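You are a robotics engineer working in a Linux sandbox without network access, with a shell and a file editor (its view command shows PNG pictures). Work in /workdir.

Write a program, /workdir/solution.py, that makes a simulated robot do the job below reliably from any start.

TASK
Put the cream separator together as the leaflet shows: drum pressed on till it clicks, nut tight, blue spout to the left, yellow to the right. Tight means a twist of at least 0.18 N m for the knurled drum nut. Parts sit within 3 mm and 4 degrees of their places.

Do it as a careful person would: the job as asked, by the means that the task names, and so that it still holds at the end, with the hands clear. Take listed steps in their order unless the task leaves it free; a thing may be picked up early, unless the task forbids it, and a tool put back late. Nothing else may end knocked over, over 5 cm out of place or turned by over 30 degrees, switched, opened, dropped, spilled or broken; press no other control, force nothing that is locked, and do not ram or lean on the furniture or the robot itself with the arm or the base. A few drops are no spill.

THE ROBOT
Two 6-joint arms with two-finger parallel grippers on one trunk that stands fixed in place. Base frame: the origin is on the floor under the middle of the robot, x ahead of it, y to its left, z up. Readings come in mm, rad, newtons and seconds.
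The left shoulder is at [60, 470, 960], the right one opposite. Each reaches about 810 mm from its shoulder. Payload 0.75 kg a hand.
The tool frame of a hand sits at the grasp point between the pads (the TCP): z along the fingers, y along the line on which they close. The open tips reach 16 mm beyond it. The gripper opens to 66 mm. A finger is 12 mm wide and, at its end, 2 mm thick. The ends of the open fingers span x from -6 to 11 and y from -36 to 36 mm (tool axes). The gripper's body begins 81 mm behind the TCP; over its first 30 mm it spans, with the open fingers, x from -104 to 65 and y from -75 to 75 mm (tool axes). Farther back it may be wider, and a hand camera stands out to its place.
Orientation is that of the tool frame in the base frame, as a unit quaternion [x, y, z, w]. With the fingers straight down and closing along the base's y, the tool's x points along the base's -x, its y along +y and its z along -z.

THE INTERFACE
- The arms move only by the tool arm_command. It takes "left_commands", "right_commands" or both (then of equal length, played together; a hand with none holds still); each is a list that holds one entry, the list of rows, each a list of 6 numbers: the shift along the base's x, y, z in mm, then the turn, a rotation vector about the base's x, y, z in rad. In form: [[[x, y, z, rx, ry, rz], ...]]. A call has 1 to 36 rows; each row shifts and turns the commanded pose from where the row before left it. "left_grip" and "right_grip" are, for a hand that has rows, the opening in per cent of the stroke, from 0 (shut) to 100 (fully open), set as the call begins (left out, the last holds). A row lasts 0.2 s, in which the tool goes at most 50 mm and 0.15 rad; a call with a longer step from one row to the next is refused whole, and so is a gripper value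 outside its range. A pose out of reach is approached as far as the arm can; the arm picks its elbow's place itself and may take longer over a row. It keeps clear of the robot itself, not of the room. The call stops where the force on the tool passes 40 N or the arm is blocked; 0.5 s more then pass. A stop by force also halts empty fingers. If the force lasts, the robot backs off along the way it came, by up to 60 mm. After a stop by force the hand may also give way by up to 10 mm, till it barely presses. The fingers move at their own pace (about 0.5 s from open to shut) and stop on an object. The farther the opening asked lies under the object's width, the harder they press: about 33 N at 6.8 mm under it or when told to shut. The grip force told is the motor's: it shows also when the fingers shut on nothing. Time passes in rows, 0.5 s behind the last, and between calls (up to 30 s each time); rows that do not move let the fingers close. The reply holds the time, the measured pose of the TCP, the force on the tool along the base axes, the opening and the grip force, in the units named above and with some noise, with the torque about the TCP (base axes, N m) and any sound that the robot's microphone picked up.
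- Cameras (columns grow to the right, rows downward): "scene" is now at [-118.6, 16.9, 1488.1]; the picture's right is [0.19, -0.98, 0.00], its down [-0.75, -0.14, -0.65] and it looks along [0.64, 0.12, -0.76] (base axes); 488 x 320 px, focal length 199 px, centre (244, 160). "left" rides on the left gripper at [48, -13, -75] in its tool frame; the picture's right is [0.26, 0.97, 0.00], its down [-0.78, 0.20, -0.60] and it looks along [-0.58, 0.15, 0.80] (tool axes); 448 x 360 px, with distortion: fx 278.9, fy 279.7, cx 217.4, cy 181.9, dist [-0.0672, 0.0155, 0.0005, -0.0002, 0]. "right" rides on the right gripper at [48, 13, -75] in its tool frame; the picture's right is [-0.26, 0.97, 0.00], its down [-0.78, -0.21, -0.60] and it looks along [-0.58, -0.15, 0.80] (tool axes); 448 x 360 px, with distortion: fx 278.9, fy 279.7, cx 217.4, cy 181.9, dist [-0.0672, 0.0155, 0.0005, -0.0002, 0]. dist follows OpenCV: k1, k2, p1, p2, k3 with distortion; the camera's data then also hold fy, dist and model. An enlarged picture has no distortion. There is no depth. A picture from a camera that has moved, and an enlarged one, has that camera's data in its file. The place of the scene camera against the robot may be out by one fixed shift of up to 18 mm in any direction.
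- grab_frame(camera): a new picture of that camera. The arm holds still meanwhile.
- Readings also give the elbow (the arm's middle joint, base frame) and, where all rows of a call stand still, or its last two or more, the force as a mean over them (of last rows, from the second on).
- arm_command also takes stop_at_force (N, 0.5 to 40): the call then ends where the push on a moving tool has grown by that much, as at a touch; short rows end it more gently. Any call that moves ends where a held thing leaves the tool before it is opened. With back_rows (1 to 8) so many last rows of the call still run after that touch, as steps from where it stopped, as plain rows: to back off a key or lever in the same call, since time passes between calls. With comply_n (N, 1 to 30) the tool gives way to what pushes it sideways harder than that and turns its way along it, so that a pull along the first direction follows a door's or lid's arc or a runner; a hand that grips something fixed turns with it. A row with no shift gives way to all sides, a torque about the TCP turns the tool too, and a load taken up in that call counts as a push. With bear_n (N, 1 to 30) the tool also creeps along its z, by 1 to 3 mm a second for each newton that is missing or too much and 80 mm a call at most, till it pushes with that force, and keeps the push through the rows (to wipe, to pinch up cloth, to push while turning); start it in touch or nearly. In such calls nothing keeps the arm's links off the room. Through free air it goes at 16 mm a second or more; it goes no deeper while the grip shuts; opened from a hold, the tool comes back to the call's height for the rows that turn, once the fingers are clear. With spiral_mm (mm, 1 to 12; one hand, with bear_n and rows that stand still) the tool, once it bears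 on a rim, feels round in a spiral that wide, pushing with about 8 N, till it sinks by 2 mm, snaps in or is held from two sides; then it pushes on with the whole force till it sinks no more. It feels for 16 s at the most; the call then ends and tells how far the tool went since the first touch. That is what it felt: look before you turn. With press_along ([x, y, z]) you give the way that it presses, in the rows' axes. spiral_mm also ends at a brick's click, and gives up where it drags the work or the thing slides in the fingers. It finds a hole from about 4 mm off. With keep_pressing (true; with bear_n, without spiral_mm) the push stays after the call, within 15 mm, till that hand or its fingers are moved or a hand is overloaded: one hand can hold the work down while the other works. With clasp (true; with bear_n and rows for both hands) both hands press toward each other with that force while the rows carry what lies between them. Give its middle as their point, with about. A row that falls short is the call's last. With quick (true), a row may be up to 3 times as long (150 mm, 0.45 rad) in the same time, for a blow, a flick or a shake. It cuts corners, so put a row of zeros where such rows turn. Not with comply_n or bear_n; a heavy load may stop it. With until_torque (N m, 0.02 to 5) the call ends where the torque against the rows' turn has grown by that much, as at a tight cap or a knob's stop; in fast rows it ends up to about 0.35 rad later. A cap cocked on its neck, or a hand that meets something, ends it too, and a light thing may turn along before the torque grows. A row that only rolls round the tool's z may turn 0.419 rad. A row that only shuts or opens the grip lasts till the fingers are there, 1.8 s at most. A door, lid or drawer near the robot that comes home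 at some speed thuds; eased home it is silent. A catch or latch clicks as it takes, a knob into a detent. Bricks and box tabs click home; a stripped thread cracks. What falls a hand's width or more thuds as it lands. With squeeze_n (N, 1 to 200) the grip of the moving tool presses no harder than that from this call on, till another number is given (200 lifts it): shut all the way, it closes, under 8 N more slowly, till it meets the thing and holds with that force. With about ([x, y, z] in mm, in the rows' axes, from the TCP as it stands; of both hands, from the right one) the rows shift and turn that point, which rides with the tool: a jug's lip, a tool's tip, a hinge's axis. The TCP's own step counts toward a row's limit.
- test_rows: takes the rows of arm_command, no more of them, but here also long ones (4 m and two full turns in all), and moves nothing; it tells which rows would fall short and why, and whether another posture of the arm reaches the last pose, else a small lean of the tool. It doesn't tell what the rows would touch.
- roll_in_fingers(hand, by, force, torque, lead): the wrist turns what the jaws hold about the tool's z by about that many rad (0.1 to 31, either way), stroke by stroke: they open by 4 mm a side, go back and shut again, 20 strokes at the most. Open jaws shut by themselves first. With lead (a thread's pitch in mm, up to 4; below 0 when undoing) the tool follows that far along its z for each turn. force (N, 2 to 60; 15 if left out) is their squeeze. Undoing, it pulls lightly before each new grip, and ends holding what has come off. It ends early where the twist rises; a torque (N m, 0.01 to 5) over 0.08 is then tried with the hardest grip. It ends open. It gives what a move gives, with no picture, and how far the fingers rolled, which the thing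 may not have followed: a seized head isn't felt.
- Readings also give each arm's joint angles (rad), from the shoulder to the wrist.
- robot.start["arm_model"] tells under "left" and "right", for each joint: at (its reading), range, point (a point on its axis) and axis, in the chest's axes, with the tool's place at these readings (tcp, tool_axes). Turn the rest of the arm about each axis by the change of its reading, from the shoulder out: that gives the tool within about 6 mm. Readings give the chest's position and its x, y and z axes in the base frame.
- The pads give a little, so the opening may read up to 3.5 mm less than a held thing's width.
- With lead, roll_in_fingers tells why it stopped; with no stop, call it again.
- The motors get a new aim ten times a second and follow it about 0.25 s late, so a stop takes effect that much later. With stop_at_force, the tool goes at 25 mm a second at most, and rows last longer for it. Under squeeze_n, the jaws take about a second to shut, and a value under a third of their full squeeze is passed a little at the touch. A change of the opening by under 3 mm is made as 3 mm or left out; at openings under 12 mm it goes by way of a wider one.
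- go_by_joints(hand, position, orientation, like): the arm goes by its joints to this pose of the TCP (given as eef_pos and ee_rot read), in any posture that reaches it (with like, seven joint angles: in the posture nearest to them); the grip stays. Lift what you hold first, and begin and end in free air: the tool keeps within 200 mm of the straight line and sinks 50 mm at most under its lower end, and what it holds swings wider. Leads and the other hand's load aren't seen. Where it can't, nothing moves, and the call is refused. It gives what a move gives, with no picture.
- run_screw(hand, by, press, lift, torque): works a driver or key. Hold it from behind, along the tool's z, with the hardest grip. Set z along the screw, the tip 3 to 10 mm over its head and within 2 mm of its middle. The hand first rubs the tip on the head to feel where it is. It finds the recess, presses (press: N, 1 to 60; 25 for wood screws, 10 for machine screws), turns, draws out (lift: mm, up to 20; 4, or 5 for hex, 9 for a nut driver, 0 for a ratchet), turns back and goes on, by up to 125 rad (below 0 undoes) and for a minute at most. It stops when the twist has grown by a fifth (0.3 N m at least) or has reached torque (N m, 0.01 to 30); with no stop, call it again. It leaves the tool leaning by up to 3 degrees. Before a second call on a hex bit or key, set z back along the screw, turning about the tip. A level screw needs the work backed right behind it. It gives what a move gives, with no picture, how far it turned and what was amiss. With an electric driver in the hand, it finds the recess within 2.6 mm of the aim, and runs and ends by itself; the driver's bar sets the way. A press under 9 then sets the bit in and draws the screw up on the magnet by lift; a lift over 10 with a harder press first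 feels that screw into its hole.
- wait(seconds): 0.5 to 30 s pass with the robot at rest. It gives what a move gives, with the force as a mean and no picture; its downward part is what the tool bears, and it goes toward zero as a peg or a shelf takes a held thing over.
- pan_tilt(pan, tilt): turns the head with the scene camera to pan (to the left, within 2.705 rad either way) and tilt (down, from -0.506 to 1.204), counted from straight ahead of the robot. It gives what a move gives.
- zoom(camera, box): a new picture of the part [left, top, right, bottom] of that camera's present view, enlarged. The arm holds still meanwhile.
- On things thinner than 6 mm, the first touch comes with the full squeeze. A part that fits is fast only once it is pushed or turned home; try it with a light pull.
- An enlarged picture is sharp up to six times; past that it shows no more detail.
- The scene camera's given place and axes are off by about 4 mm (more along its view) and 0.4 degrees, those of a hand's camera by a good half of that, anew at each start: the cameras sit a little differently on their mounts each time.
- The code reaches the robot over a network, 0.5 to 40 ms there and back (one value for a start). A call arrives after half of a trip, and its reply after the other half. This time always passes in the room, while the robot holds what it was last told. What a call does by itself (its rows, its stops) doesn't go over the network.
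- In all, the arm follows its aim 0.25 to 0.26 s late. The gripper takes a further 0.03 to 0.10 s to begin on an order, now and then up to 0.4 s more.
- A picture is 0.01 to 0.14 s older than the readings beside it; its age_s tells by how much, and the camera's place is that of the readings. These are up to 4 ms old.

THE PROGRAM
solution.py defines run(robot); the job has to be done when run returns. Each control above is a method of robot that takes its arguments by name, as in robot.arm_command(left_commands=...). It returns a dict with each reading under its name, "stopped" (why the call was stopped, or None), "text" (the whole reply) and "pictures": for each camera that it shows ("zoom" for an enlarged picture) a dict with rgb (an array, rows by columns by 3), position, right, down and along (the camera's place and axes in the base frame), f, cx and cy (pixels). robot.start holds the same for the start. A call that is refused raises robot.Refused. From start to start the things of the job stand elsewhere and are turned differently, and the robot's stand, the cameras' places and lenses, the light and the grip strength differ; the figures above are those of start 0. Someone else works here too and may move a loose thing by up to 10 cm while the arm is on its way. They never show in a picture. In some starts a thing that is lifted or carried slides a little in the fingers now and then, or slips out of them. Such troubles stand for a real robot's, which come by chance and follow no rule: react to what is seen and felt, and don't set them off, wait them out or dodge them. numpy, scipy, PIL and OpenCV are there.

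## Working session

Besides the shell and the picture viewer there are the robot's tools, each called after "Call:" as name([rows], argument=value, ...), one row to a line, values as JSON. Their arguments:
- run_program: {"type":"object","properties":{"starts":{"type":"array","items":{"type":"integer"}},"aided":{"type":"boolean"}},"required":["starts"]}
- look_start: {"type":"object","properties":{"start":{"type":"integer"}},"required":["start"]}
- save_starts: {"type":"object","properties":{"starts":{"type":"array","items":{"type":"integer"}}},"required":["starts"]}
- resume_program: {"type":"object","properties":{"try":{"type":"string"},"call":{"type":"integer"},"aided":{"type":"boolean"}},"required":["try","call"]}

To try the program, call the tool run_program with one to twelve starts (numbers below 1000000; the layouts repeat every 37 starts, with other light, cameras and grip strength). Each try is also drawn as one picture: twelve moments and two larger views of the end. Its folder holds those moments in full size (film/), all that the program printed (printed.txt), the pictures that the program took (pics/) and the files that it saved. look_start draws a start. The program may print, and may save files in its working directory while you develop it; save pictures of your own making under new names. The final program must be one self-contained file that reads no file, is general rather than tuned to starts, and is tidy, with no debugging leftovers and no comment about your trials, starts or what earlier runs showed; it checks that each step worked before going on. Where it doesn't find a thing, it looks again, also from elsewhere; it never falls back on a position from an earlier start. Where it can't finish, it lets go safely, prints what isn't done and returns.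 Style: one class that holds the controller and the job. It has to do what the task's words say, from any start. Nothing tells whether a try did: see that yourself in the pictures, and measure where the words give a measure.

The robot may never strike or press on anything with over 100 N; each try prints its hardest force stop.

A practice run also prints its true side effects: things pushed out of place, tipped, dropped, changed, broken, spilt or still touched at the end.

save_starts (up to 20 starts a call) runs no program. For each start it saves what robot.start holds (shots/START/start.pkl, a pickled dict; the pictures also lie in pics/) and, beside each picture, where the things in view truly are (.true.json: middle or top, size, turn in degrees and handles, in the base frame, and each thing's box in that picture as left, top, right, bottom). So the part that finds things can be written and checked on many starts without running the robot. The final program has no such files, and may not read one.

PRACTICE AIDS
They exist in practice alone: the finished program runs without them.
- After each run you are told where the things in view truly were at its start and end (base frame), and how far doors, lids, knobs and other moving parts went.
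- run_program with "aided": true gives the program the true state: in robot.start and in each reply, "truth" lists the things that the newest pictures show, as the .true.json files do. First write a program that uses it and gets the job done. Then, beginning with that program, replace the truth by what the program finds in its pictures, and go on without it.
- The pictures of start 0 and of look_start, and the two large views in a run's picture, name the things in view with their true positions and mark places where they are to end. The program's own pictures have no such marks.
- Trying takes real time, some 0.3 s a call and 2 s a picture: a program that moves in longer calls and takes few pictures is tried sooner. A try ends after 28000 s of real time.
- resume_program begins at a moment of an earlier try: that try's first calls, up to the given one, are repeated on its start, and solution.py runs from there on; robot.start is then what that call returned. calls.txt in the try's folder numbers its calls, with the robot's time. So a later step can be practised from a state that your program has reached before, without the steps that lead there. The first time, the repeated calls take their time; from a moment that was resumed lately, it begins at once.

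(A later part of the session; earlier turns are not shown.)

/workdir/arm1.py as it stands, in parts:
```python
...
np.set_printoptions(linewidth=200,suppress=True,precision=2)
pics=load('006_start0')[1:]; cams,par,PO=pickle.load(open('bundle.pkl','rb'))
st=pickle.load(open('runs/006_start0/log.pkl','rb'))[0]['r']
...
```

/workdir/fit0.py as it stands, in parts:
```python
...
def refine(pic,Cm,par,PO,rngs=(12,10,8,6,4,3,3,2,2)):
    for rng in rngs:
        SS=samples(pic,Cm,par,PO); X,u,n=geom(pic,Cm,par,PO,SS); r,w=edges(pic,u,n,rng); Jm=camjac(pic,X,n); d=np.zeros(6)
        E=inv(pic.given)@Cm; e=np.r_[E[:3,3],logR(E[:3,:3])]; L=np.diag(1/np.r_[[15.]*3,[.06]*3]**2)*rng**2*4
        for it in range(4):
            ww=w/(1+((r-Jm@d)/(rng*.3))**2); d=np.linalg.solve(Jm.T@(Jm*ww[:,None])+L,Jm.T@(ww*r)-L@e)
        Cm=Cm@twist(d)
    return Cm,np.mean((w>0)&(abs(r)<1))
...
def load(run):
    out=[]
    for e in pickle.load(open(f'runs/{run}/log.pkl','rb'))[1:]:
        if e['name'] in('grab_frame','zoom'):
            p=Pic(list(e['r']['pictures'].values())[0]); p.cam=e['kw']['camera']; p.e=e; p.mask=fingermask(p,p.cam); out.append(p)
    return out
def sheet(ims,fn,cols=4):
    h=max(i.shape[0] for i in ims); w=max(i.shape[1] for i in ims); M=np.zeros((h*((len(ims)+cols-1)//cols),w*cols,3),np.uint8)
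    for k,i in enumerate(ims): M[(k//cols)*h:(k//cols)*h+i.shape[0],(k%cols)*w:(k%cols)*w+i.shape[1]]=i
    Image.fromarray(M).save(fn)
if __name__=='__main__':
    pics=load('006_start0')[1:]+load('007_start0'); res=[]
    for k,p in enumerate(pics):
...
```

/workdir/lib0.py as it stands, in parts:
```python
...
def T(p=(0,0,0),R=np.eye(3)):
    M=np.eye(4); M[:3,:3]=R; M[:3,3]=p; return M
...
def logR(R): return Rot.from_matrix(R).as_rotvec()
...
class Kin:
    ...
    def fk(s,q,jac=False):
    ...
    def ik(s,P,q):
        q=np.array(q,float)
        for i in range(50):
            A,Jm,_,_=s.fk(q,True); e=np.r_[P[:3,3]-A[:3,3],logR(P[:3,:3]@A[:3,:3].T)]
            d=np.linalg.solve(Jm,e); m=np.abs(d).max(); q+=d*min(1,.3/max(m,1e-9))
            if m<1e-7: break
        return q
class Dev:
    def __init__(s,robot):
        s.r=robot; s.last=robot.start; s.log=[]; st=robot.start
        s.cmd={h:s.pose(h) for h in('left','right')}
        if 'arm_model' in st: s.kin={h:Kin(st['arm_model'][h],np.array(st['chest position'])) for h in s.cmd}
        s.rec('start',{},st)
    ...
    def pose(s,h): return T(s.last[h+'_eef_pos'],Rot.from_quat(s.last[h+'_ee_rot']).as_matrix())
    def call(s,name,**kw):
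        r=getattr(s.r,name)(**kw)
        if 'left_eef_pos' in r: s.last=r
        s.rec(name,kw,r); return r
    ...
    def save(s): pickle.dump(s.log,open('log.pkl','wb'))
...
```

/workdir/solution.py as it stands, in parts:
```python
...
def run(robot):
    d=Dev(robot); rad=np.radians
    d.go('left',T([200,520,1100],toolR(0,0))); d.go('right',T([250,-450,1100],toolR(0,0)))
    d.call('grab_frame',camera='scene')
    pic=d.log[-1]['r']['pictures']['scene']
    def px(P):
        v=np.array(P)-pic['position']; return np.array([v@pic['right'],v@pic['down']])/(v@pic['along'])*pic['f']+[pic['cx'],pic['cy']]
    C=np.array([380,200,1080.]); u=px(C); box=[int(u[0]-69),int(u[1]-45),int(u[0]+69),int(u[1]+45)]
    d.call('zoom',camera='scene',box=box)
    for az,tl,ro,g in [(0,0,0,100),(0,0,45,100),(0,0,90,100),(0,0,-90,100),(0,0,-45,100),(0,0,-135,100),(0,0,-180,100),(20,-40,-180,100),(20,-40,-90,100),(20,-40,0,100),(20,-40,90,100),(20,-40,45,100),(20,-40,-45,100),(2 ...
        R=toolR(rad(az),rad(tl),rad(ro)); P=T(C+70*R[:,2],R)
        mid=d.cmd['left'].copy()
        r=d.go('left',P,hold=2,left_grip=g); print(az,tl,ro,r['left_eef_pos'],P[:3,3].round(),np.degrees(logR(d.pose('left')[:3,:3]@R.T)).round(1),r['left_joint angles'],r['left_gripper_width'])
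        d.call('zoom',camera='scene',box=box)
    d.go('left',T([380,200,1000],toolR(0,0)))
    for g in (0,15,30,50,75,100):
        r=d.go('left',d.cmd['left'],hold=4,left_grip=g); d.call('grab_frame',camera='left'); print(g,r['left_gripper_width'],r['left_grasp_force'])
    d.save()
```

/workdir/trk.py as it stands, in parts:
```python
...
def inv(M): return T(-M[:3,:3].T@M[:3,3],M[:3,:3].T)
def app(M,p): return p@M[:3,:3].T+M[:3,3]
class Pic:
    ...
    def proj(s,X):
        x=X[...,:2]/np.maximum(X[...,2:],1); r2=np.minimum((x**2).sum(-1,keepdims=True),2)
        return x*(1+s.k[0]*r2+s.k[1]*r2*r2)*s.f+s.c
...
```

View /workdir/v/a.png

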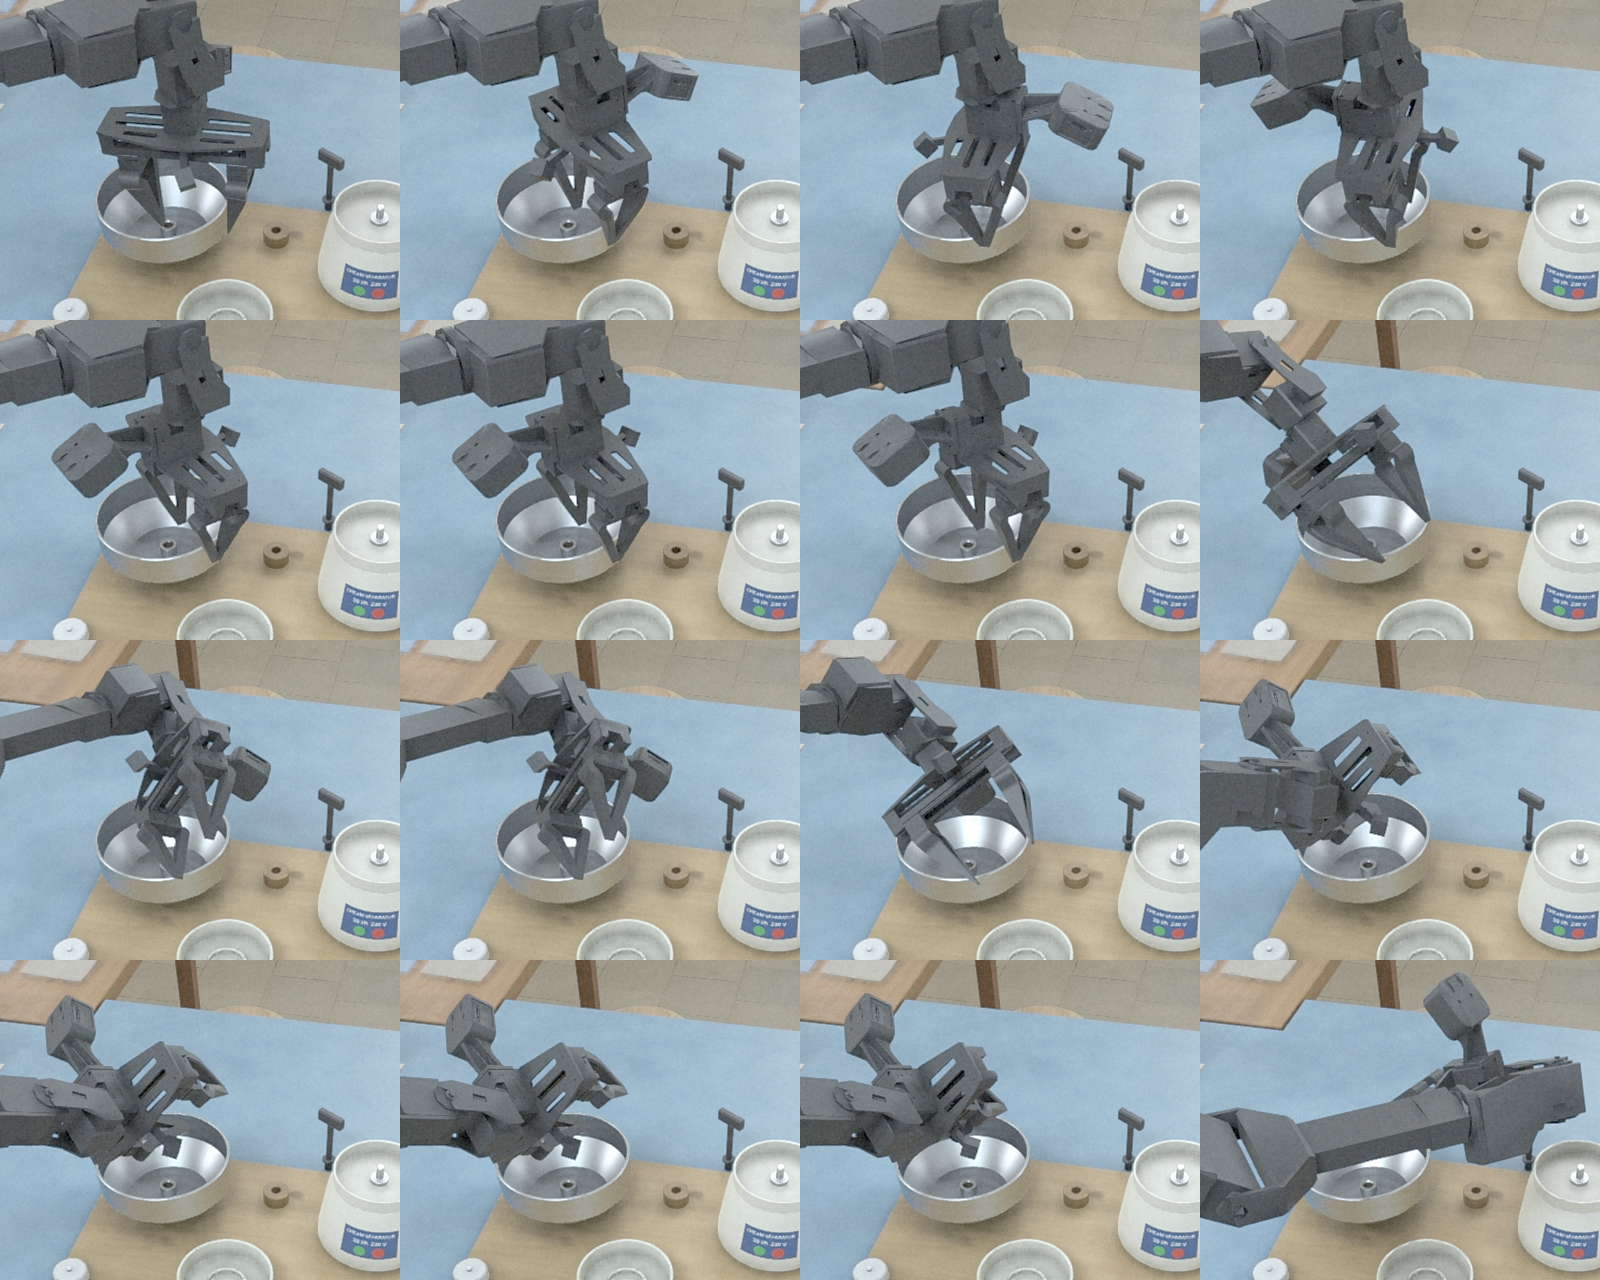

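```bash
cd /workdir; cat > carve.py <<'E'
from fit0 import *
from lib0 import Kin
pics=load('008_start0'); cams,par,PO=pickle.load(open('bundle.pkl','rb'))
log=pickle.load(open('runs/008_start0/log.pkl','rb')); st=log[0]['r']
for e in log:
    if e['r'].get('stopped') or 'short' in e['r']['text']: print(e['r']['stopped'],'|',[l for l in e['r']['text'].split('\n') if not l.startswith(('left_','right_','chest','head','t:'))][:2]); break
K=Kin(st['arm_model']['left'],np.array(st['chest position']))
Z=[p for p in pics if p.e['name']=='zoom']; bg=Z[0]
p0=load('006_start0')[1:5]; Cs=bg.given@inv(p0[1].given)@cams[1]; Cs,q=refine(bg,Cs,par,PO,(4,3,2,2)); print(q,Cs[:3,3]-bg.given[:3,3])
xs=np.arange(-120,80,1.5); ys=np.arange(-90,90,1.5); zs=np.arange(-200,24,1.5)
G=np.stack(np.meshgrid(xs,ys,zs,indexing='ij'),-1).reshape(-1,3).astype(np.float32); miss=np.zeros(len(G),int)
b=cv2.GaussianBlur(bg.rgb,(0,0),.8).astype(float)
for p in Z[1:17]:
    s=p.e['state']; P=T(s['left_eef_pos'],Rot.from_quat(s['left_ee_rot']).as_matrix()); q=K.ik(P,np.array(s['left_joint angles'])[[0,1,3,4,5,6]])
    Tt=K.fk(q+np.radians([-.38,.06,.13,1.25,-.25,1.])); Tt[:3,3]+=[-.2,1.7,.8]
    a=cv2.GaussianBlur(p.rgb,(0,0),.8).astype(float); fg=(a.max(2)<85)|(a.sum(2)<.62*b.sum(2))|(np.abs(a/a.sum(2,keepdims=True)-b/b.sum(2,keepdims=True)).max(2)>.035)
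    u=np.round(p.proj(app(inv(Cs)@Tt,G))).astype(int); ok=(u>=0).all(1)&(u[:,0]<p.w)&(u[:,1]<p.h)
    miss[ok]+=~fg[u[ok,1],u[ok,0]]
V=(miss<=1).reshape(len(xs),len(ys),len(zs)); np.save('hull.npy',G[V.ravel()])
def pan(A,h,v):
    im=cv2.resize((255-np.clip(A*12+(A>0)*80,0,255)).astype(np.uint8),None,fx=4.5,fy=4.5,interpolation=cv2.INTER_NEAREST); im=cv2.cvtColor(im,cv2.COLOR_GRAY2RGB)
    for t in range(-200,100,20):
        x=int((t-h[0]+.75)*3); y=int((t-v[0]+.75)*3)
        cv2.line(im,(x,0),(x,2000),(255,120,120),1); cv2.putText(im,str(t),(x,10),0,.35,(255,0,0)); cv2.line(im,(0,y),(2000,y),(255,120,120),1); cv2.putText(im,str(t),(0,y),0,.35,(255,0,0))
    return im
sheet([pan(V.sum(1).T,xs,zs),pan(V.sum(0).T,ys,zs),pan(V[:,:,zs>-140].sum(2).T,xs,ys)],'v/a.png',3)
E
python3 carve.py
```

```text
None | ['left hand out of reach, approached as far as the arm can: row 1 (row 1: joint 6 at its end (1 is at the shoulder); short by 2.0 mm and 0.105 rad)', "left joints allow a turn about the tool's z of: [6.109, 0.0]"]
0.8541076487252125 [ 0.27723669 -4.39731641 -8.55735811]
```

View /workdir/v/a.png

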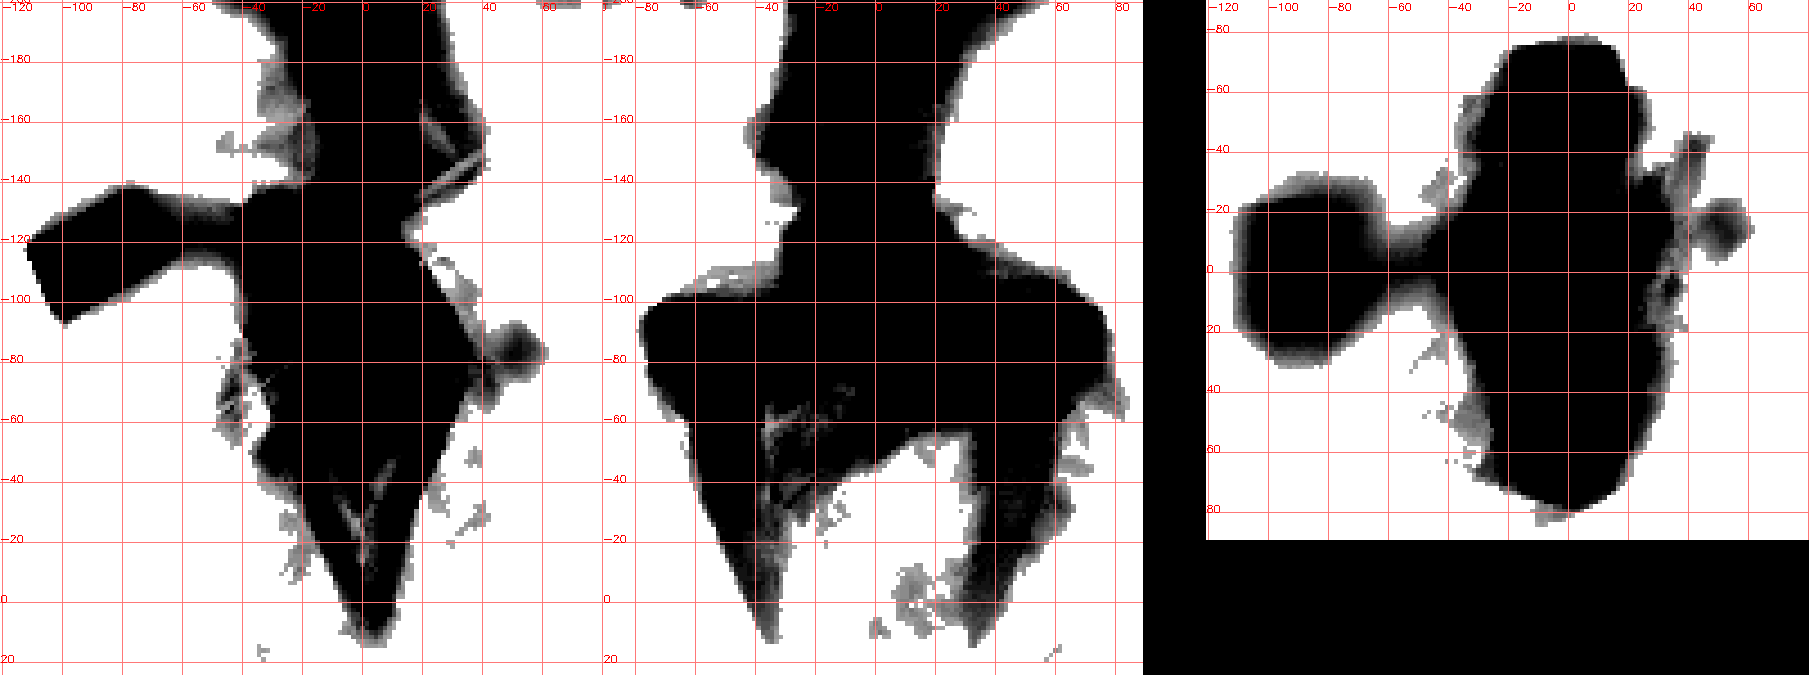

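```bash
cd /workdir
cat > kin.py <<'E'
import numpy as np
from scipy.spatial.transform import Rotation as Rot
L1,L2,L3,OFF=305.94,300.,200.,np.arctan(.2)
def ax(i,a):
    a=np.asarray(a,float); R=np.zeros(a.shape+(3,3)); j,k=(i+1)%3,(i+2)%3
    R[...,i,i]=1; R[...,j,j]=R[...,k,k]=np.cos(a); R[...,k,j]=np.sin(a); R[...,j,k]=-np.sin(a); return R
TOOL=np.array([[0,0,1.],[0,1,0],[-1,0,0]])
def fk(S,q):
    A=ax(2,q[0]); E=S+L1*(A@ax(1,q[1]-np.pi/2+OFF))[:,0]; F=A@ax(1,q[1]+q[2]-np.pi/2); W=E+L2*F[:,0]
    R=F@ax(0,q[3])@ax(1,q[4])@ax(0,q[5])@TOOL; M=np.eye(4); M[:3,:3]=R; M[:3,3]=W+L3*R[:,2]; return M
def ik(S,M):
    w=M[:3,3]-L3*M[:3,2]-S; d=np.linalg.norm(w); el=np.arcsin(w[2]/d); q0=np.arctan2(w[1],w[0])
    q1=np.pi/2-OFF-el-np.arccos((L1**2+d*d-L2**2)/(2*L1*d)); p2=np.arccos((L2**2+d*d-L1**2)/(2*L2*d))-el
    N=(ax(2,q0)@ax(1,p2)).T@M[:3,:3]@TOOL.T
    return np.array([q0,q1,p2-q1+np.pi/2,np.arctan2(N[1,0],-N[2,0]),np.arccos(N[0,0]),np.arctan2(N[0,1],N[0,2])])
SH={'left':np.array([60,470,960.]),'right':np.array([60,-470,960.])}
E
python3 - <<'E'
import sys; sys.path.insert(0,'/workdir')
import pickle; from kin import *; from lib0 import T
np.set_printoptions(precision=3,suppress=True)
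for s in (0,1,5):
    st=pickle.load(open(f'/workdir/shots/{s}/start.pkl','rb'))
    for h in SH:
        m=st['arm_model'][h]; p=np.array(m['point']); print(np.linalg.norm(p[3]-p[1]).round(1),np.linalg.norm(p[5]-p[3]).round(1),np.linalg.norm(m['tcp']-p[5]).round(1),ik(SH[h],T(np.array(m['tcp'])+[0,0,960],np.array(m['tool_axes']).T)),np.array(m['at'])[[0,1,3,4,5,6]])
E
cat > solution.py <<'E'
import sys; sys.path.insert(0,'/workdir')
from lib0 import *
from kin import *
def run(robot):
    d=Dev(robot); rad=np.radians; rng=np.random.default_rng(0); out=[]
    q={h:ik(SH[h],d.cmd[h]) for h in SH}
    def move(qs,n,hold=0):
        kw={}
        for h in SH:
            rows=[]
            for f in np.arange(1,n+1)/n:
                P=fk(SH[h],q[h]+f*(qs[h]-q[h])); rows+=d.rows(h,P,n=1); d.cmd[h]=P
            kw[h+'_commands']=[rows+[[0]*6]*hold]; q[h]=qs[h].copy()
        r=d.call('arm_command',**kw)
        if r['stopped'] or 'reach' in r['text']: print(r['text'])
        out.append({h:(q[h].copy(),ik(SH[h],d.pose(h)),r[h+'_contact_force'],r[h+'_moment']) for h in SH})
    for base in ([.6,.55,1.05,0,.9,0],[.5,-.1,1.7,.2,1.2,.5],[.3,.6,.7,-.3,.8,-.5]):
        B={'right':np.array(base),'left':np.array(base)*[-1,1,1,-1,1,-1]}
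        move(B,14)
        for i in range(22):
            dq=rng.uniform(-1,1,6)*[.012,.012,.03,.04,.05,.04]*(2 if i%3==0 else 1)
            move({h:B[h]+dq for h in SH},1+i%2,hold=i%4//2)
    pickle.dump(out,open('fr.pkl','wb'))
E
```

```text
305.8 300.0 199.7 [-0.861  0.029  1.367 -0.001  1.766 -0.858] [0.861 0.031 1.366 0.002 1.766 0.857]
305.8 300.0 199.7 [1.054 0.257 1.238 0.002 1.669 1.048] [1.054 0.258 1.237 0.003 1.669 1.047]
305.9 300.0 199.8 [-0.951  0.505  1.012 -0.001  1.648 -0.946] [0.951 0.506 1.011 0.001 1.648 0.945]
305.9 300.0 199.7 [ 0.856 -0.053  1.411 -0.     1.803  0.852] [ 0.856 -0.052  1.41   0.     1.803  0.851]
305.9 300.0 199.7 [-0.955  0.529  0.972 -0.     1.666 -0.951] [0.955 0.531 0.971 0.001 1.666 0.95 ]
305.9 299.9 199.7 [ 0.687  0.04   1.443 -0.     1.678  0.685] [0.687 0.041 1.443 0.    1.678 0.685]
```

Call:
run_program(starts=[1,2,3,4])

```text
start 1: the program crashed; ended at 20 s after 20 calls; force stops 0; side effects: none; picture: runs/009_start1/film.png
truly, at the start (base frame, mm): dividing cone middle [350.0, -162.0, 775.0], turned -90.0 degrees; drum cover middle [371.0, -281.0, 780.0], turned -5.0 degrees; skim milk spout middle [555.0, -365.0, 774.0], turned 0.0 degrees; cream spout middle [351.0, -446.0, 774.0], turned -38.0 degrees; float chamber middle [370.0, 47.0, 779.0], turned -90.0 degrees; milk float middle [348.0, 199.0, 769.0], turned -57.0 degrees; separator bowl middle [627.0, 154.0, 800.0], turned 161.0 degrees; milk stopper middle [502.0, -28.0, 774.0], turned 36.0 degrees; separator drum middle [350.0, -75.0, 792.0], turned -90.0 degrees; knurled drum nut middle [440.0, -250.0, 764.0], turned -90.0 degrees; separator motor middle [515.0, -125.0, 820.0], turned -90.0 degrees; dairy board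 middle [465.0, -125.0, 764.0], turned -90.0 degrees
truly, at the end (base frame, mm): dividing cone middle [350.0, -162.0, 775.0], turned -90.0 degrees; drum cover middle [371.0, -281.0, 780.0], turned -5.0 degrees; skim milk spout middle [555.0, -365.0, 774.0], turned 0.0 degrees; cream spout middle [351.0, -446.0, 774.0], turned -38.0 degrees; float chamber middle [370.0, 47.0, 779.0], turned -90.0 degrees; milk float middle [348.0, 199.0, 769.0], turned -57.0 degrees; separator bowl middle [627.0, 154.0, 800.0], turned 161.0 degrees; milk stopper middle [502.0, -28.0, 774.0], turned 36.0 degrees; separator drum middle [350.0, -75.0, 792.0], turned -90.0 degrees; separator motor middle [515.0, -125.0, 820.0], turned -90.0 degrees; dairy board middle [465.0, -125.0, 764.0], turned -90.0 degrees; cream separator leaflet middle [806.0, -434.0, 883.0], turned -104.0 degrees
Traceback (most recent call last):
  File "solution.py", line 22, in run
    move({h:B[h]+dq for h in SH},1+i%2,hold=i%4//2)
    ~~~~^^^^^^^^^^^^^^^^^^^^^^^^^^^^^^^^^^^^^^^^^^^
  File "solution.py", line 14, in move
    r=d.call('arm_command',**kw)
  File "/workdir/lib0.py", line 42, in call
    r=getattr(s.r,name)(**kw)
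Refused: row 1 steps farther than a row can; nothing moved

start 2: the program crashed; ended at 21 s after 20 calls; force stops 0; side effects: none; picture: runs/009_start2/film.png
truly, at the start (base frame, mm): dividing cone middle [304.0, -49.0, 775.0], turned 101.0 degrees; drum cover middle [340.0, -185.0, 780.0], turned -123.0 degrees; skim milk spout middle [555.0, -265.0, 774.0], turned 0.0 degrees; cream spout middle [358.0, -332.0, 774.0], turned -67.0 degrees; float chamber middle [355.0, 171.0, 779.0], turned 45.0 degrees; milk float middle [365.0, 304.0, 769.0], turned -177.0 degrees; separator bowl middle [601.0, 286.0, 800.0], turned -44.0 degrees; milk stopper middle [628.0, -70.0, 810.0], turned -53.0 degrees; separator drum middle [350.0, 25.0, 792.0], turned -90.0 degrees; knurled drum nut middle [425.0, -150.0, 764.0], turned 119.0 degrees; separator motor middle [515.0, -25.0, 820.0], turned -90.0 degrees; dairy board middle [465.0, -25.0, 764.0], turned -90.0 degrees
truly, at the end (base frame, mm): dividing cone middle [304.0, -49.0, 775.0], turned 101.0 degrees; drum cover middle [340.0, -185.0, 780.0], turned -123.0 degrees; skim milk spout middle [555.0, -265.0, 774.0], turned 0.0 degrees; cream spout middle [358.0, -332.0, 774.0], turned -67.0 degrees; float chamber middle [355.0, 171.0, 779.0], turned 45.0 degrees; milk float middle [365.0, 304.0, 769.0], turned -177.0 degrees; separator bowl middle [601.0, 286.0, 800.0], turned -44.0 degrees; milk stopper middle [628.0, -70.0, 810.0], turned -53.0 degrees; separator drum middle [350.0, 25.0, 792.0], turned -90.0 degrees; knurled drum nut middle [425.0, -150.0, 764.0], turned 119.0 degrees; separator motor middle [515.0, -25.0, 820.0], turned -90.0 degrees; dairy board middle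 [465.0, -25.0, 764.0], turned -90.0 degrees; cream separator leaflet middle [804.0, -289.0, 883.0], turned -96.0 degrees
Traceback (most recent call last):
  File "solution.py", line 22, in run
    move({h:B[h]+dq for h in SH},1+i%2,hold=i%4//2)
    ~~~~^^^^^^^^^^^^^^^^^^^^^^^^^^^^^^^^^^^^^^^^^^^
  File "solution.py", line 14, in move
    r=d.call('arm_command',**kw)
  File "/workdir/lib0.py", line 42, in call
    r=getattr(s.r,name)(**kw)
Refused: row 1 steps farther than a row can; nothing moved

start 3: the program crashed; ended at 20 s after 20 calls; force stops 0; side effects: none; picture: runs/009_start3/film.png
truly, at the start (base frame, mm): dividing cone middle [350.0, -112.0, 775.0], turned -90.0 degrees; drum cover middle [309.0, -218.0, 780.0], turned -107.0 degrees; skim milk spout middle [555.0, -315.0, 774.0], turned 0.0 degrees; cream spout middle [390.0, -362.0, 774.0], turned 180.0 degrees; float chamber middle [366.0, 129.0, 779.0], turned -21.0 degrees; milk float middle [395.0, 285.0, 769.0], turned 126.0 degrees; separator bowl middle [568.0, 226.0, 800.0], turned -13.0 degrees; milk stopper middle [637.0, 70.0, 802.0], turned 109.0 degrees; separator drum middle [329.0, -27.0, 792.0], turned -90.0 degrees; knurled drum nut middle [459.0, -223.0, 764.0], turned 125.0 degrees; separator motor middle [515.0, -75.0, 820.0], turned -90.0 degrees; dairy board middle [465.0, -75.0, 764.0], turned -90.0 degrees
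truly, at the end (base frame, mm): dividing cone middle [350.0, -112.0, 775.0], turned -90.0 degrees; drum cover middle [309.0, -218.0, 780.0], turned -107.0 degrees; skim milk spout middle [555.0, -315.0, 774.0], turned 0.0 degrees; cream spout middle [390.0, -362.0, 774.0], turned 180.0 degrees; float chamber middle [366.0, 129.0, 779.0], turned -21.0 degrees; milk float middle [395.0, 285.0, 769.0], turned 126.0 degrees; separator bowl middle [568.0, 226.0, 800.0], turned -13.0 degrees; milk stopper middle [637.0, 70.0, 802.0], turned 109.0 degrees; separator drum middle [329.0, -27.0, 792.0], turned -90.0 degrees; knurled drum nut middle [459.0, -223.0, 764.0], turned 125.0 degrees; separator motor middle [515.0, -75.0, 820.0], turned -90.0 degrees; dairy board middle [465.0, -75.0, 764.0], turned -90.0 degrees; cream separator leaflet middle [837.0, -350.0, 883.0], turned -108.0 degrees
Traceback (most recent call last):
  File "solution.py", line 22, in run
    move({h:B[h]+dq for h in SH},1+i%2,hold=i%4//2)
    ~~~~^^^^^^^^^^^^^^^^^^^^^^^^^^^^^^^^^^^^^^^^^^^
  File "solution.py", line 14, in move
    r=d.call('arm_command',**kw)
  File "/workdir/lib0.py", line 42, in call
    r=getattr(s.r,name)(**kw)
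Refused: row 1 steps farther than a row can; nothing moved

start 4: the program crashed; ended at 20 s after 20 calls; force stops 0; side effects: none; picture: runs/009_start4/film.png
truly, at the start (base frame, mm): dividing cone middle [350.0, -62.0, 775.0], turned -90.0 degrees; drum cover middle [350.0, -148.0, 780.0], turned -90.0 degrees; skim milk spout middle [555.0, -265.0, 774.0], turned 0.0 degrees; cream spout middle [362.0, -320.0, 774.0], turned 50.0 degrees; float chamber middle [370.0, 147.0, 779.0], turned -90.0 degrees; milk float middle [289.0, 251.0, 767.0], turned -73.0 degrees; separator bowl middle [530.0, 273.0, 800.0], turned -90.0 degrees; milk stopper middle [646.0, 65.0, 802.0], turned -138.0 degrees; separator drum middle [350.0, 25.0, 792.0], turned -90.0 degrees; knurled drum nut middle [438.0, -135.0, 764.0], turned 93.0 degrees; separator motor middle [515.0, -25.0, 820.0], turned -90.0 degrees; dairy board middle [465.0, -25.0, 764.0], turned -90.0 degrees
truly, at the end (base frame, mm): dividing cone middle [350.0, -62.0, 775.0], turned -90.0 degrees; drum cover middle [350.0, -148.0, 780.0], turned -90.0 degrees; skim milk spout middle [555.0, -265.0, 774.0], turned 0.0 degrees; cream spout middle [362.0, -320.0, 774.0], turned 50.0 degrees; float chamber middle [370.0, 147.0, 779.0], turned -90.0 degrees; milk float middle [289.0, 251.0, 767.0], turned -73.0 degrees; separator bowl middle [530.0, 273.0, 800.0], turned -90.0 degrees; milk stopper middle [646.0, 65.0, 802.0], turned -138.0 degrees; separator drum middle [350.0, 25.0, 792.0], turned -90.0 degrees; knurled drum nut middle [438.0, -135.0, 764.0], turned 93.0 degrees; separator motor middle [515.0, -25.0, 820.0], turned -90.0 degrees; dairy board middle [465.0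, -25.0, 764.0], turned -90.0 degrees; cream separator leaflet middle [790.0, -319.0, 883.0], turned -94.0 degrees
Traceback (most recent call last):
  File "solution.py", line 22, in run
    move({h:B[h]+dq for h in SH},1+i%2,hold=i%4//2)
    ~~~~^^^^^^^^^^^^^^^^^^^^^^^^^^^^^^^^^^^^^^^^^^^
  File "solution.py", line 14, in move
    r=d.call('arm_command',**kw)
  File "/workdir/lib0.py", line 42, in call
    r=getattr(s.r,name)(**kw)
Refused: row 1 steps farther than a row can; nothing moved
```

```bash
cd /workdir; cat > fr.py <<'E'
import pickle,glob,numpy as np
np.set_printoptions(precision=1,suppress=True,linewidth=200)
for f in sorted(glob.glob('runs/*/fr.pkl')):
    o=pickle.load(open(f,'rb'))
    for h in('left','right'):
        c=np.array([e[h][0] for e in o]); q=np.array([e[h][1] for e in o]); e=(c-q)*1000; dq=np.diff(q,axis=0,prepend=q[:1])*1000
        for b in range(3):
            s=slice(23*b+1,23*b+23); t=''
            for j in range(6):
                up=e[s,j][dq[s,j]>5]; dn=e[s,j][dq[s,j]<-5]
                t+=f' | {(np.mean(up)+np.mean(dn))/2:5.1f} ±{(np.mean(up)-np.mean(dn))/2:4.1f} ({np.r_[up-up.mean(),dn-dn.mean()].std():.1f})'
            print(f[5:15],h[0],b,t)
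E
python3 fr.py 2>/dev/null
```

```text
(no output)
```

```bash
cd /workdir; sed -i 's/rows+=d.rows(h,P,n=1)/rows+=d.rows(h,P,n=1 if n>2 else 2)/; s/move(B,14)/move(B,20)/' solution.py; sed -i 's/L1,L2,L3,OFF=305.94,300.,200.,np.arctan(.2)/L1,L2,L3,OFF=305.9,300.,199.7,np.arctan(.2)-.001/' kin.py
```

```text
(no output)
```

Call:
run_program(starts=[1,2,3])

```text
start 1: the program ran to its end; ended at 96 s after 69 calls; force stops 0; side effects: none; picture: runs/010_start1/film.png
truly, at the start (base frame, mm): dividing cone middle [350.0, -162.0, 775.0], turned -90.0 degrees; drum cover middle [371.0, -281.0, 780.0], turned -5.0 degrees; skim milk spout middle [555.0, -365.0, 774.0], turned 0.0 degrees; cream spout middle [351.0, -446.0, 774.0], turned -38.0 degrees; float chamber middle [370.0, 47.0, 779.0], turned -90.0 degrees; milk float middle [348.0, 199.0, 769.0], turned -57.0 degrees; separator bowl middle [627.0, 154.0, 800.0], turned 161.0 degrees; milk stopper middle [502.0, -28.0, 774.0], turned 36.0 degrees; separator drum middle [350.0, -75.0, 792.0], turned -90.0 degrees; knurled drum nut middle [440.0, -250.0, 764.0], turned -90.0 degrees; separator motor middle [515.0, -125.0, 820.0], turned -90.0 degrees; dairy board middle [465.0, -125.0, 764.0], turned -90.0 degrees
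truly, at the end (base frame, mm): dividing cone middle [350.0, -162.0, 775.0], turned -90.0 degrees; drum cover middle [371.0, -281.0, 780.0], turned -5.0 degrees; skim milk spout middle [555.0, -365.0, 774.0], turned 0.0 degrees; cream spout middle [351.0, -446.0, 774.0], turned -38.0 degrees; float chamber middle [370.0, 47.0, 779.0], turned -90.0 degrees; milk float middle [348.0, 199.0, 769.0], turned -57.0 degrees; separator bowl middle [627.0, 154.0, 800.0], turned 161.0 degrees; milk stopper middle [502.0, -28.0, 774.0], turned 36.0 degrees; separator drum middle [350.0, -75.0, 792.0], turned -90.0 degrees; cream separator leaflet middle [806.0, -434.0, 883.0], turned -104.0 degrees; separator motor middle [515.0, -125.0, 820.0], turned -90.0 degrees

start 2: the program ran to its end; ended at 93 s after 69 calls; force stops 0; side effects: none; picture: runs/010_start2/film.png
truly, at the start (base frame, mm): dividing cone middle [304.0, -49.0, 775.0], turned 101.0 degrees; drum cover middle [340.0, -185.0, 780.0], turned -123.0 degrees; skim milk spout middle [555.0, -265.0, 774.0], turned 0.0 degrees; cream spout middle [358.0, -332.0, 774.0], turned -67.0 degrees; float chamber middle [355.0, 171.0, 779.0], turned 45.0 degrees; milk float middle [365.0, 304.0, 769.0], turned -177.0 degrees; separator bowl middle [601.0, 286.0, 800.0], turned -44.0 degrees; milk stopper middle [628.0, -70.0, 810.0], turned -53.0 degrees; separator drum middle [350.0, 25.0, 792.0], turned -90.0 degrees; knurled drum nut middle [425.0, -150.0, 764.0], turned 119.0 degrees; separator motor middle [515.0, -25.0, 820.0], turned -90.0 degrees; dairy board middle [465.0, -25.0, 764.0], turned -90.0 degrees
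truly, at the end (base frame, mm): dividing cone middle [304.0, -49.0, 775.0], turned 101.0 degrees; drum cover middle [340.0, -185.0, 780.0], turned -123.0 degrees; skim milk spout middle [555.0, -265.0, 774.0], turned 0.0 degrees; cream spout middle [358.0, -332.0, 774.0], turned -67.0 degrees; float chamber middle [355.0, 171.0, 779.0], turned 45.0 degrees; milk float middle [365.0, 304.0, 769.0], turned -177.0 degrees; separator bowl middle [601.0, 286.0, 800.0], turned -44.0 degrees; milk stopper middle [628.0, -70.0, 810.0], turned -53.0 degrees; separator drum middle [350.0, 25.0, 792.0], turned -90.0 degrees; knurled drum nut middle [425.0, -150.0, 764.0], turned 119.0 degrees; cream separator leaflet middle [804.0, -289.0, 883.0], turned -96.0 degrees

start 3: the program ran to its end; ended at 97 s after 69 calls; force stops 0; side effects: none; picture: runs/010_start3/film.png
truly, at the start (base frame, mm): dividing cone middle [350.0, -112.0, 775.0], turned -90.0 degrees; drum cover middle [309.0, -218.0, 780.0], turned -107.0 degrees; skim milk spout middle [555.0, -315.0, 774.0], turned 0.0 degrees; cream spout middle [390.0, -362.0, 774.0], turned 180.0 degrees; float chamber middle [366.0, 129.0, 779.0], turned -21.0 degrees; milk float middle [395.0, 285.0, 769.0], turned 126.0 degrees; separator bowl middle [568.0, 226.0, 800.0], turned -13.0 degrees; milk stopper middle [637.0, 70.0, 802.0], turned 109.0 degrees; separator drum middle [329.0, -27.0, 792.0], turned -90.0 degrees; knurled drum nut middle [459.0, -223.0, 764.0], turned 125.0 degrees; separator motor middle [515.0, -75.0, 820.0], turned -90.0 degrees; dairy board middle [465.0, -75.0, 764.0], turned -90.0 degrees
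truly, at the end (base frame, mm): dividing cone middle [350.0, -112.0, 775.0], turned -90.0 degrees; drum cover middle [309.0, -218.0, 780.0], turned -107.0 degrees; skim milk spout middle [555.0, -315.0, 774.0], turned 0.0 degrees; cream spout middle [390.0, -362.0, 774.0], turned 180.0 degrees; float chamber middle [366.0, 129.0, 779.0], turned -21.0 degrees; milk float middle [395.0, 285.0, 769.0], turned 126.0 degrees; separator bowl middle [568.0, 226.0, 800.0], turned -13.0 degrees; milk stopper middle [637.0, 70.0, 802.0], turned 109.0 degrees; separator drum middle [329.0, -27.0, 792.0], turned -90.0 degrees; knurled drum nut middle [459.0, -223.0, 764.0], turned 125.0 degrees; cream separator leaflet middle [837.0, -350.0, 883.0], turned -108.0 degrees; separator motor middle [515.0, -75.0, 820.0], turned -90.0 degrees
```

```bash
cd /workdir; python3 fr.py 2>/dev/null
```

```text
010_start1 l 0  |  -7.4 ± 3.2 (1.7) | -18.4 ± 9.3 (7.4) |  10.8 ± 5.7 (5.7) |  34.4 ± 4.0 (4.9) | -15.8 ± 2.5 (4.9) | -26.2 ± 6.6 (5.4)
010_start1 l 1  |  -6.2 ± 5.5 (2.5) |  -3.3 ± 7.4 (2.8) |   8.5 ± 7.2 (3.7) |  11.6 ± 2.2 (4.3) |  -7.4 ± 2.6 (3.6) |  -4.8 ± 2.9 (5.0)
010_start1 l 2  |  -8.2 ± 4.4 (1.8) | -57.4 ± 0.5 (6.3) |  83.3 ±-0.6 (15.7) |  61.6 ± 3.3 (5.3) | -59.7 ±-0.8 (8.9) | -56.6 ± 3.8 (6.0)
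010_start1 r 0  |   7.0 ± 3.2 (1.8) |  -7.5 ±14.1 (1.9) | -15.4 ± 5.7 (6.0) | -21.7 ± 2.2 (4.0) |  -0.4 ± 1.5 (5.8) |  18.5 ± 3.7 (5.0)
010_start1 r 1  |   4.2 ± 4.0 (2.8) |   3.5 ± 8.0 (2.7) | -11.9 ± 7.1 (3.5) |  -5.7 ± 0.4 (3.0) |   1.4 ± 0.9 (3.3) |   3.1 ± 4.3 (4.2)
010_start1 r 2  |   8.6 ± 3.4 (1.1) | -26.8 ± 5.4 (3.7) |  14.8 ±-4.4 (14.0) | -45.0 ± 4.7 (5.2) | -19.1 ± 2.6 (10.1) |  39.5 ± 4.4 (6.1)
010_start2 l 0  |  -7.7 ± 2.9 (1.4) | -17.7 ±14.1 (3.0) |   1.6 ± 5.0 (5.0) |  28.9 ± 3.9 (3.6) | -12.9 ± 0.9 (5.3) | -25.7 ± 5.2 (3.7)
010_start2 l 1  |  -8.4 ± 5.2 (1.4) |  -3.8 ± 8.2 (2.5) |  -1.2 ± 6.9 (3.6) |  10.5 ± 4.1 (2.9) |  -3.3 ± 1.4 (3.4) |  -9.2 ± 4.7 (2.8)
010_start2 l 2  |  -9.1 ± 4.1 (1.0) |   nan ± nan (0.0) |  59.8 ±-2.8 (6.2) |  52.4 ± 5.3 (6.0) | -47.3 ± 2.7 (7.6) | -50.3 ± 1.6 (6.9)
010_start2 r 0  |  10.1 ± 3.4 (0.8) | -11.8 ±15.1 (0.9) |  -2.7 ± 5.9 (3.9) | -31.6 ± 2.4 (3.5) | -10.9 ± 2.6 (4.3) |  26.3 ± 4.8 (4.5)
010_start2 r 1  |   9.0 ± 4.8 (2.2) |   2.1 ± 8.3 (1.2) |  -3.8 ± 8.7 (2.4) | -15.0 ± 1.2 (3.0) |  -4.1 ± 1.7 (2.4) |   9.2 ± 3.9 (3.8)
010_start2 r 2  |  10.3 ± 3.4 (1.2) | -37.5 ±-0.8 (11.0) |  54.0 ±-0.1 (6.7) | -59.0 ± 4.9 (6.7) | -48.3 ± 3.0 (6.4) |  53.7 ± 3.1 (6.1)
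010_start3 l 0  |  -6.4 ± 3.1 (1.1) | -15.6 ±11.3 (1.5) |   3.7 ± 7.1 (4.3) |  28.9 ± 4.3 (2.6) | -10.0 ± 2.9 (4.4) | -21.8 ± 4.3 (3.0)
010_start3 l 1  |  -4.3 ± 4.1 (1.8) |  -4.7 ± 8.1 (1.9) |   1.5 ± 8.0 (3.1) |   7.5 ± 3.0 (3.1) |  -2.2 ± 1.7 (2.5) |  -2.2 ± 4.4 (3.7)
010_start3 l 2  |  -7.8 ± 3.6 (1.3) | -47.8 ±-4.2 (3.8) |  61.8 ± 2.1 (9.8) |  54.1 ± 3.1 (5.2) | -44.2 ± 2.3 (5.9) | -48.0 ± 1.7 (4.9)
010_start3 r 0  |  10.1 ± 3.8 (1.7) | -14.4 ±13.9 (1.6) |  -4.6 ± 6.1 (5.2) | -30.9 ± 3.0 (2.9) |  -8.1 ± 1.9 (4.6) |  26.1 ± 4.9 (3.6)
010_start3 r 1  |   7.5 ± 5.0 (1.5) |   0.2 ± 9.0 (1.2) |  -4.6 ± 8.9 (3.6) | -12.7 ± 2.1 (2.7) |  -3.4 ± 3.1 (3.2) |   7.6 ± 4.6 (3.3)
010_start3 r 2  |   8.7 ± 5.1 (1.2) | -39.2 ±-1.1 (8.0) |  45.1 ±-2.0 (10.9) | -53.9 ± 4.1 (5.0) | -41.3 ± 4.6 (8.5) |  48.4 ± 4.9 (4.9)
```

```bash
cd /workdir; cat > fr2.py <<'E'
import pickle,glob,numpy as np
from kin import *; from lib0 import logR
np.set_printoptions(precision=1,suppress=True,linewidth=200)
for f in sorted(glob.glob('runs/*/fr.pkl'))[:2]:
    o=pickle.load(open(f,'rb'))
    for h in('left','right'):
        for b in range(3):
            E=[]
            for e in o[23*b:23*b+23]:
                A=fk(SH[h],e[h][0]); B=fk(SH[h],e[h][1]); E.append(np.r_[(B-A)[:3,3],np.degrees(logR(B[:3,:3]@A[:3,:3].T)),np.degrees(logR(A[:3,:3].T@B[:3,:3])),e[h][2],np.array(e[h][3])*10])
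            E=np.array(E); print(f[5:15],h[0],b,E.mean(0),E.std(0)[:6])
o=pickle.load(open('runs/010_start2/fr.pkl','rb')); h='right'
for i in range(0,14): print((o[i][h][0]-o[0][h][0])*1000,(o[i][h][1]-o[0][h][0])*1000)
E
python3 fr2.py
```

```text
010_start1 l 0 [-0.2 -0.7 -8.4 -0.2  1.7 -0.7  1.3  1.3 -0.1  0.7 -0.5 -0.4  0.  -0.   0. ] [1.9 2.  7.  0.4 0.6 0.3]
010_start1 l 1 [ 1.2 -0.4  1.2 -0.4  0.4  0.   0.4  0.4 -0.2  0.8 -0.4 -0.1  0.1  0.  -0.1] [2.  2.1 3.9 0.4 0.6 0.4]
010_start1 l 2 [  5.   -3.  -11.8  -0.2   2.5  -1.3   2.7   0.8   0.3   1.2  -0.6   0.3   0.    0.4   0.1] [1.7 3.2 6.  0.4 0.5 0.3]
010_start1 r 0 [ -1.1  -1.9 -10.2  -0.1   1.3   0.4  -0.8   1.2   0.    0.1   0.   -0.2  -0.    0.1   0.1] [1.5 2.1 7.1 0.5 0.6 0.3]
010_start1 r 1 [-1.4 -1.1 -2.8  0.1  0.5 -0.1 -0.   0.4  0.2  0.7  0.3 -0.2  0.1  0.1 -0.1] [1.7 1.8 4.2 0.3 0.5 0.4]
010_start1 r 2 [  3.4   0.5 -16.   -0.    2.2   1.   -2.3   0.8  -0.3   0.7   0.3  -0.    0.    0.1   0. ] [1.7 2.4 5.6 0.4 0.5 0.3]
010_start2 l 0 [ -0.7   0.6 -10.6   0.2   1.7  -0.7   1.1   1.5   0.1   0.2  -0.4  -0.5   0.1   0.1   0.1] [1.6 1.8 7.4 0.5 0.7 0.3]
010_start2 l 1 [ 0.8  1.1 -1.8 -0.2  0.5 -0.1  0.2  0.5 -0.1  0.7 -0.3 -0.3  0.2 -0.1 -0. ] [1.7 1.7 3.4 0.3 0.5 0.4]
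010_start2 l 2 [  4.1  -1.2 -11.1  -0.    2.3  -1.    2.3   0.8   0.4  -2.    0.6  -0.9  -0.1   0.2  -0. ] [1.4 2.5 4.5 0.4 0.5 0.2]
010_start2 r 0 [-0.6 -1.7 -8.7  0.   1.6  0.6 -1.1  1.3  0.1  0.6  0.4 -0.1 -0.2  0.1  0.1] [1.5 1.9 7.3 0.5 0.7 0.3]
010_start2 r 1 [-0.8 -0.8  0.2  0.5  0.5  0.  -0.5  0.4  0.2  0.5  0.3 -0.  -0.   0.2  0. ] [1.9 1.8 3.8 0.3 0.6 0.4]
010_start2 r 2 [  3.2   0.6 -11.4   0.1   2.5   1.1  -2.6   0.8  -0.3  -0.5  -0.1  -0.2  -0.    0.3  -0.2] [1.8 2.6 5.5 0.4 0.6 0.3]
[0. 0. 0. 0. 0. 0.] [ -6.5   2.6   2.7  30.2  25.9 -17.4]
[  6.6 -11.1 -55.1 -77.4  62.7  66. ] [ -6.1   3.5 -41.2 -41.6  65.9  38.9]
[  2.6   5.5   2.6  34.8  31.6 -39.8] [ -5.7   6.2  -6.3  55.4  46.8 -49.9]
[  8.6 -11.2  13.8 -25.9  36.3   3.3] [ -4.3   4.9  11.5   8.5  43.9 -28.9]
[ -9.6  -3.7 -56.6 -60.1  34.1  23.6] [-16.1   6.8 -53.8 -27.3  49.   -6.4]
[ 2.8 -2.8 29.8 38.5 18.6 12. ] [-10.5   4.8  27.2  67.   27.3 -10.8]
[  4.5  -2.7 -21.9  17.7   2.5 -15.2] [ -9.7   6.3 -19.5  52.7  12.3 -38.2]
[ -0.7  18.7  52.1 -22.8  14.3 -28.5] [ -8.6  16.6  46.    7.5  24.7 -54.3]
[  2.3  -3.9  -6.5  31.2 -27.3   9.9] [ -9.   18.3   4.7  59.9 -12.9 -21.3]
[-10.    8.   17.2 -20.9  37.6 -35.3] [-15.1  18.    8.9  13.7  48.1 -50.8]
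[ -7.9 -16.8  -6.   47.4 -53.9 -71.7] [ -15.8   13.    -3.2   85.2  -28.8 -101.3]
[ -2.3  -7.2 -24.6   6.4 -20.1  13.8] [-14.8  10.8 -13.4  41.6 -12.3 -17.4]
[ -7.2  10.6  -8.1 -31.6  12.9  34.2] [-14.5   9.9  -7.5  -3.1  19.4   9.5]
[ -2.9  21.8  -0.  -12.   24.   79.2] [-14.6  17.5  -2.3  14.3  29.9  48.8]
```

```bash
cd /workdir; cat > fr3.py <<'E'
import pickle,glob,numpy as np
from kin import *; from lib0 import logR,rv,T
np.set_printoptions(precision=1,suppress=True,linewidth=200)
for s in (1,2,3):
  o=pickle.load(open(f'runs/010_start{s}/fr.pkl','rb')); st=pickle.load(open(f'shots/{s}/start.pkl','rb'))
  for h in('left','right'):
    P=T(st[h+'_eef_pos'],Rot.from_quat(st[h+'_ee_rot']).as_matrix()); q=ik(SH[h],P); Rs=P[:3,:3]; R0=Rs.copy(); out=[]
    for i,e in enumerate(o):
        n=20 if i%23==0 else 1+(i%23-1)%2; w=0; A=fk(SH[h],q)
        for f in np.arange(1,n+1)/n:
            B=fk(SH[h],q+f*(e[h][0]-q)); w=w+logR(B[:3,:3]@A[:3,:3].T); A=B
        q=e[h][0]; Rs=rv(w)@Rs; M=fk(SH[h],e[h][1]); out.append(np.degrees(np.r_[logR(A[:3,:3].T@M[:3,:3]),logR(Rs.T@M[:3,:3])]))
    out=np.array(out); print(s,h,np.degrees(logR(TOOL@ax(1,-np.pi/2)@np.diag([-1,1,-1]).T@np.diag([-1,1,-1]).T@np.eye(3)))*0,np.degrees(logR(np.diag([-1.,1,-1])@R0)),[out[23*b:23*b+23].mean(0) for b in range(3)])
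E
python3 fr3.py
```

```text
1 left [0. 0. 0.] [-1.1  0.8  0.3] [array([ 1.3,  1.3, -0.1,  0.7,  3.4,  2.6]), array([ 0.4,  0.4, -0.2, -0.2,  2.1,  2.3]), array([2.7, 0.8, 0.3, 5.8, 6.8, 8.2])]
1 right [0. 0. 0.] [ 0.8  0.7 -0.2] [array([-0.8,  1.2,  0. , -0.3,  3. , -2.2]), array([-0. ,  0.4,  0.2,  0.6,  1.9, -1.9]), array([-2.3,  0.8, -0.3, -4.9,  5.6, -7.3])]
2 left [0. 0. 0.] [-1.   0.6  0.1] [array([1.1, 1.5, 0.1, 0.4, 4. , 3.2]), array([ 0.2,  0.5, -0.1, -0.6,  2.5,  2.8]), array([2.3, 0.8, 0.4, 5.4, 7.1, 8.6])]
2 right [0. 0. 0.] [ 1.1  0.7 -0.3] [array([-1.1,  1.3,  0.1, -0.4,  3.8, -3.1]), array([-0.5,  0.4,  0.2,  0.3,  2.5, -2.8]), array([-2.6,  0.8, -0.3, -5.1,  6.4, -8.1])]
3 left [0. 0. 0.] [-1.   0.7  0.2] [array([ 1.1,  1.2, -0. ,  0.6,  3.2,  2.4]), array([ 0.1,  0.3, -0.3, -0.4,  1.9,  2. ]), array([2.5, 0.7, 0.3, 5.6, 6.6, 7.9])]
3 right [0. 0. 0.] [ 1.   0.6 -0.2] [array([-1.1,  1.5,  0. , -0.4,  3.9, -3. ]), array([-0.3,  0.6,  0.3,  0.4,  2.6, -2.7]), array([-2.6,  1. , -0.3, -5. ,  6.5, -8.1])]
```

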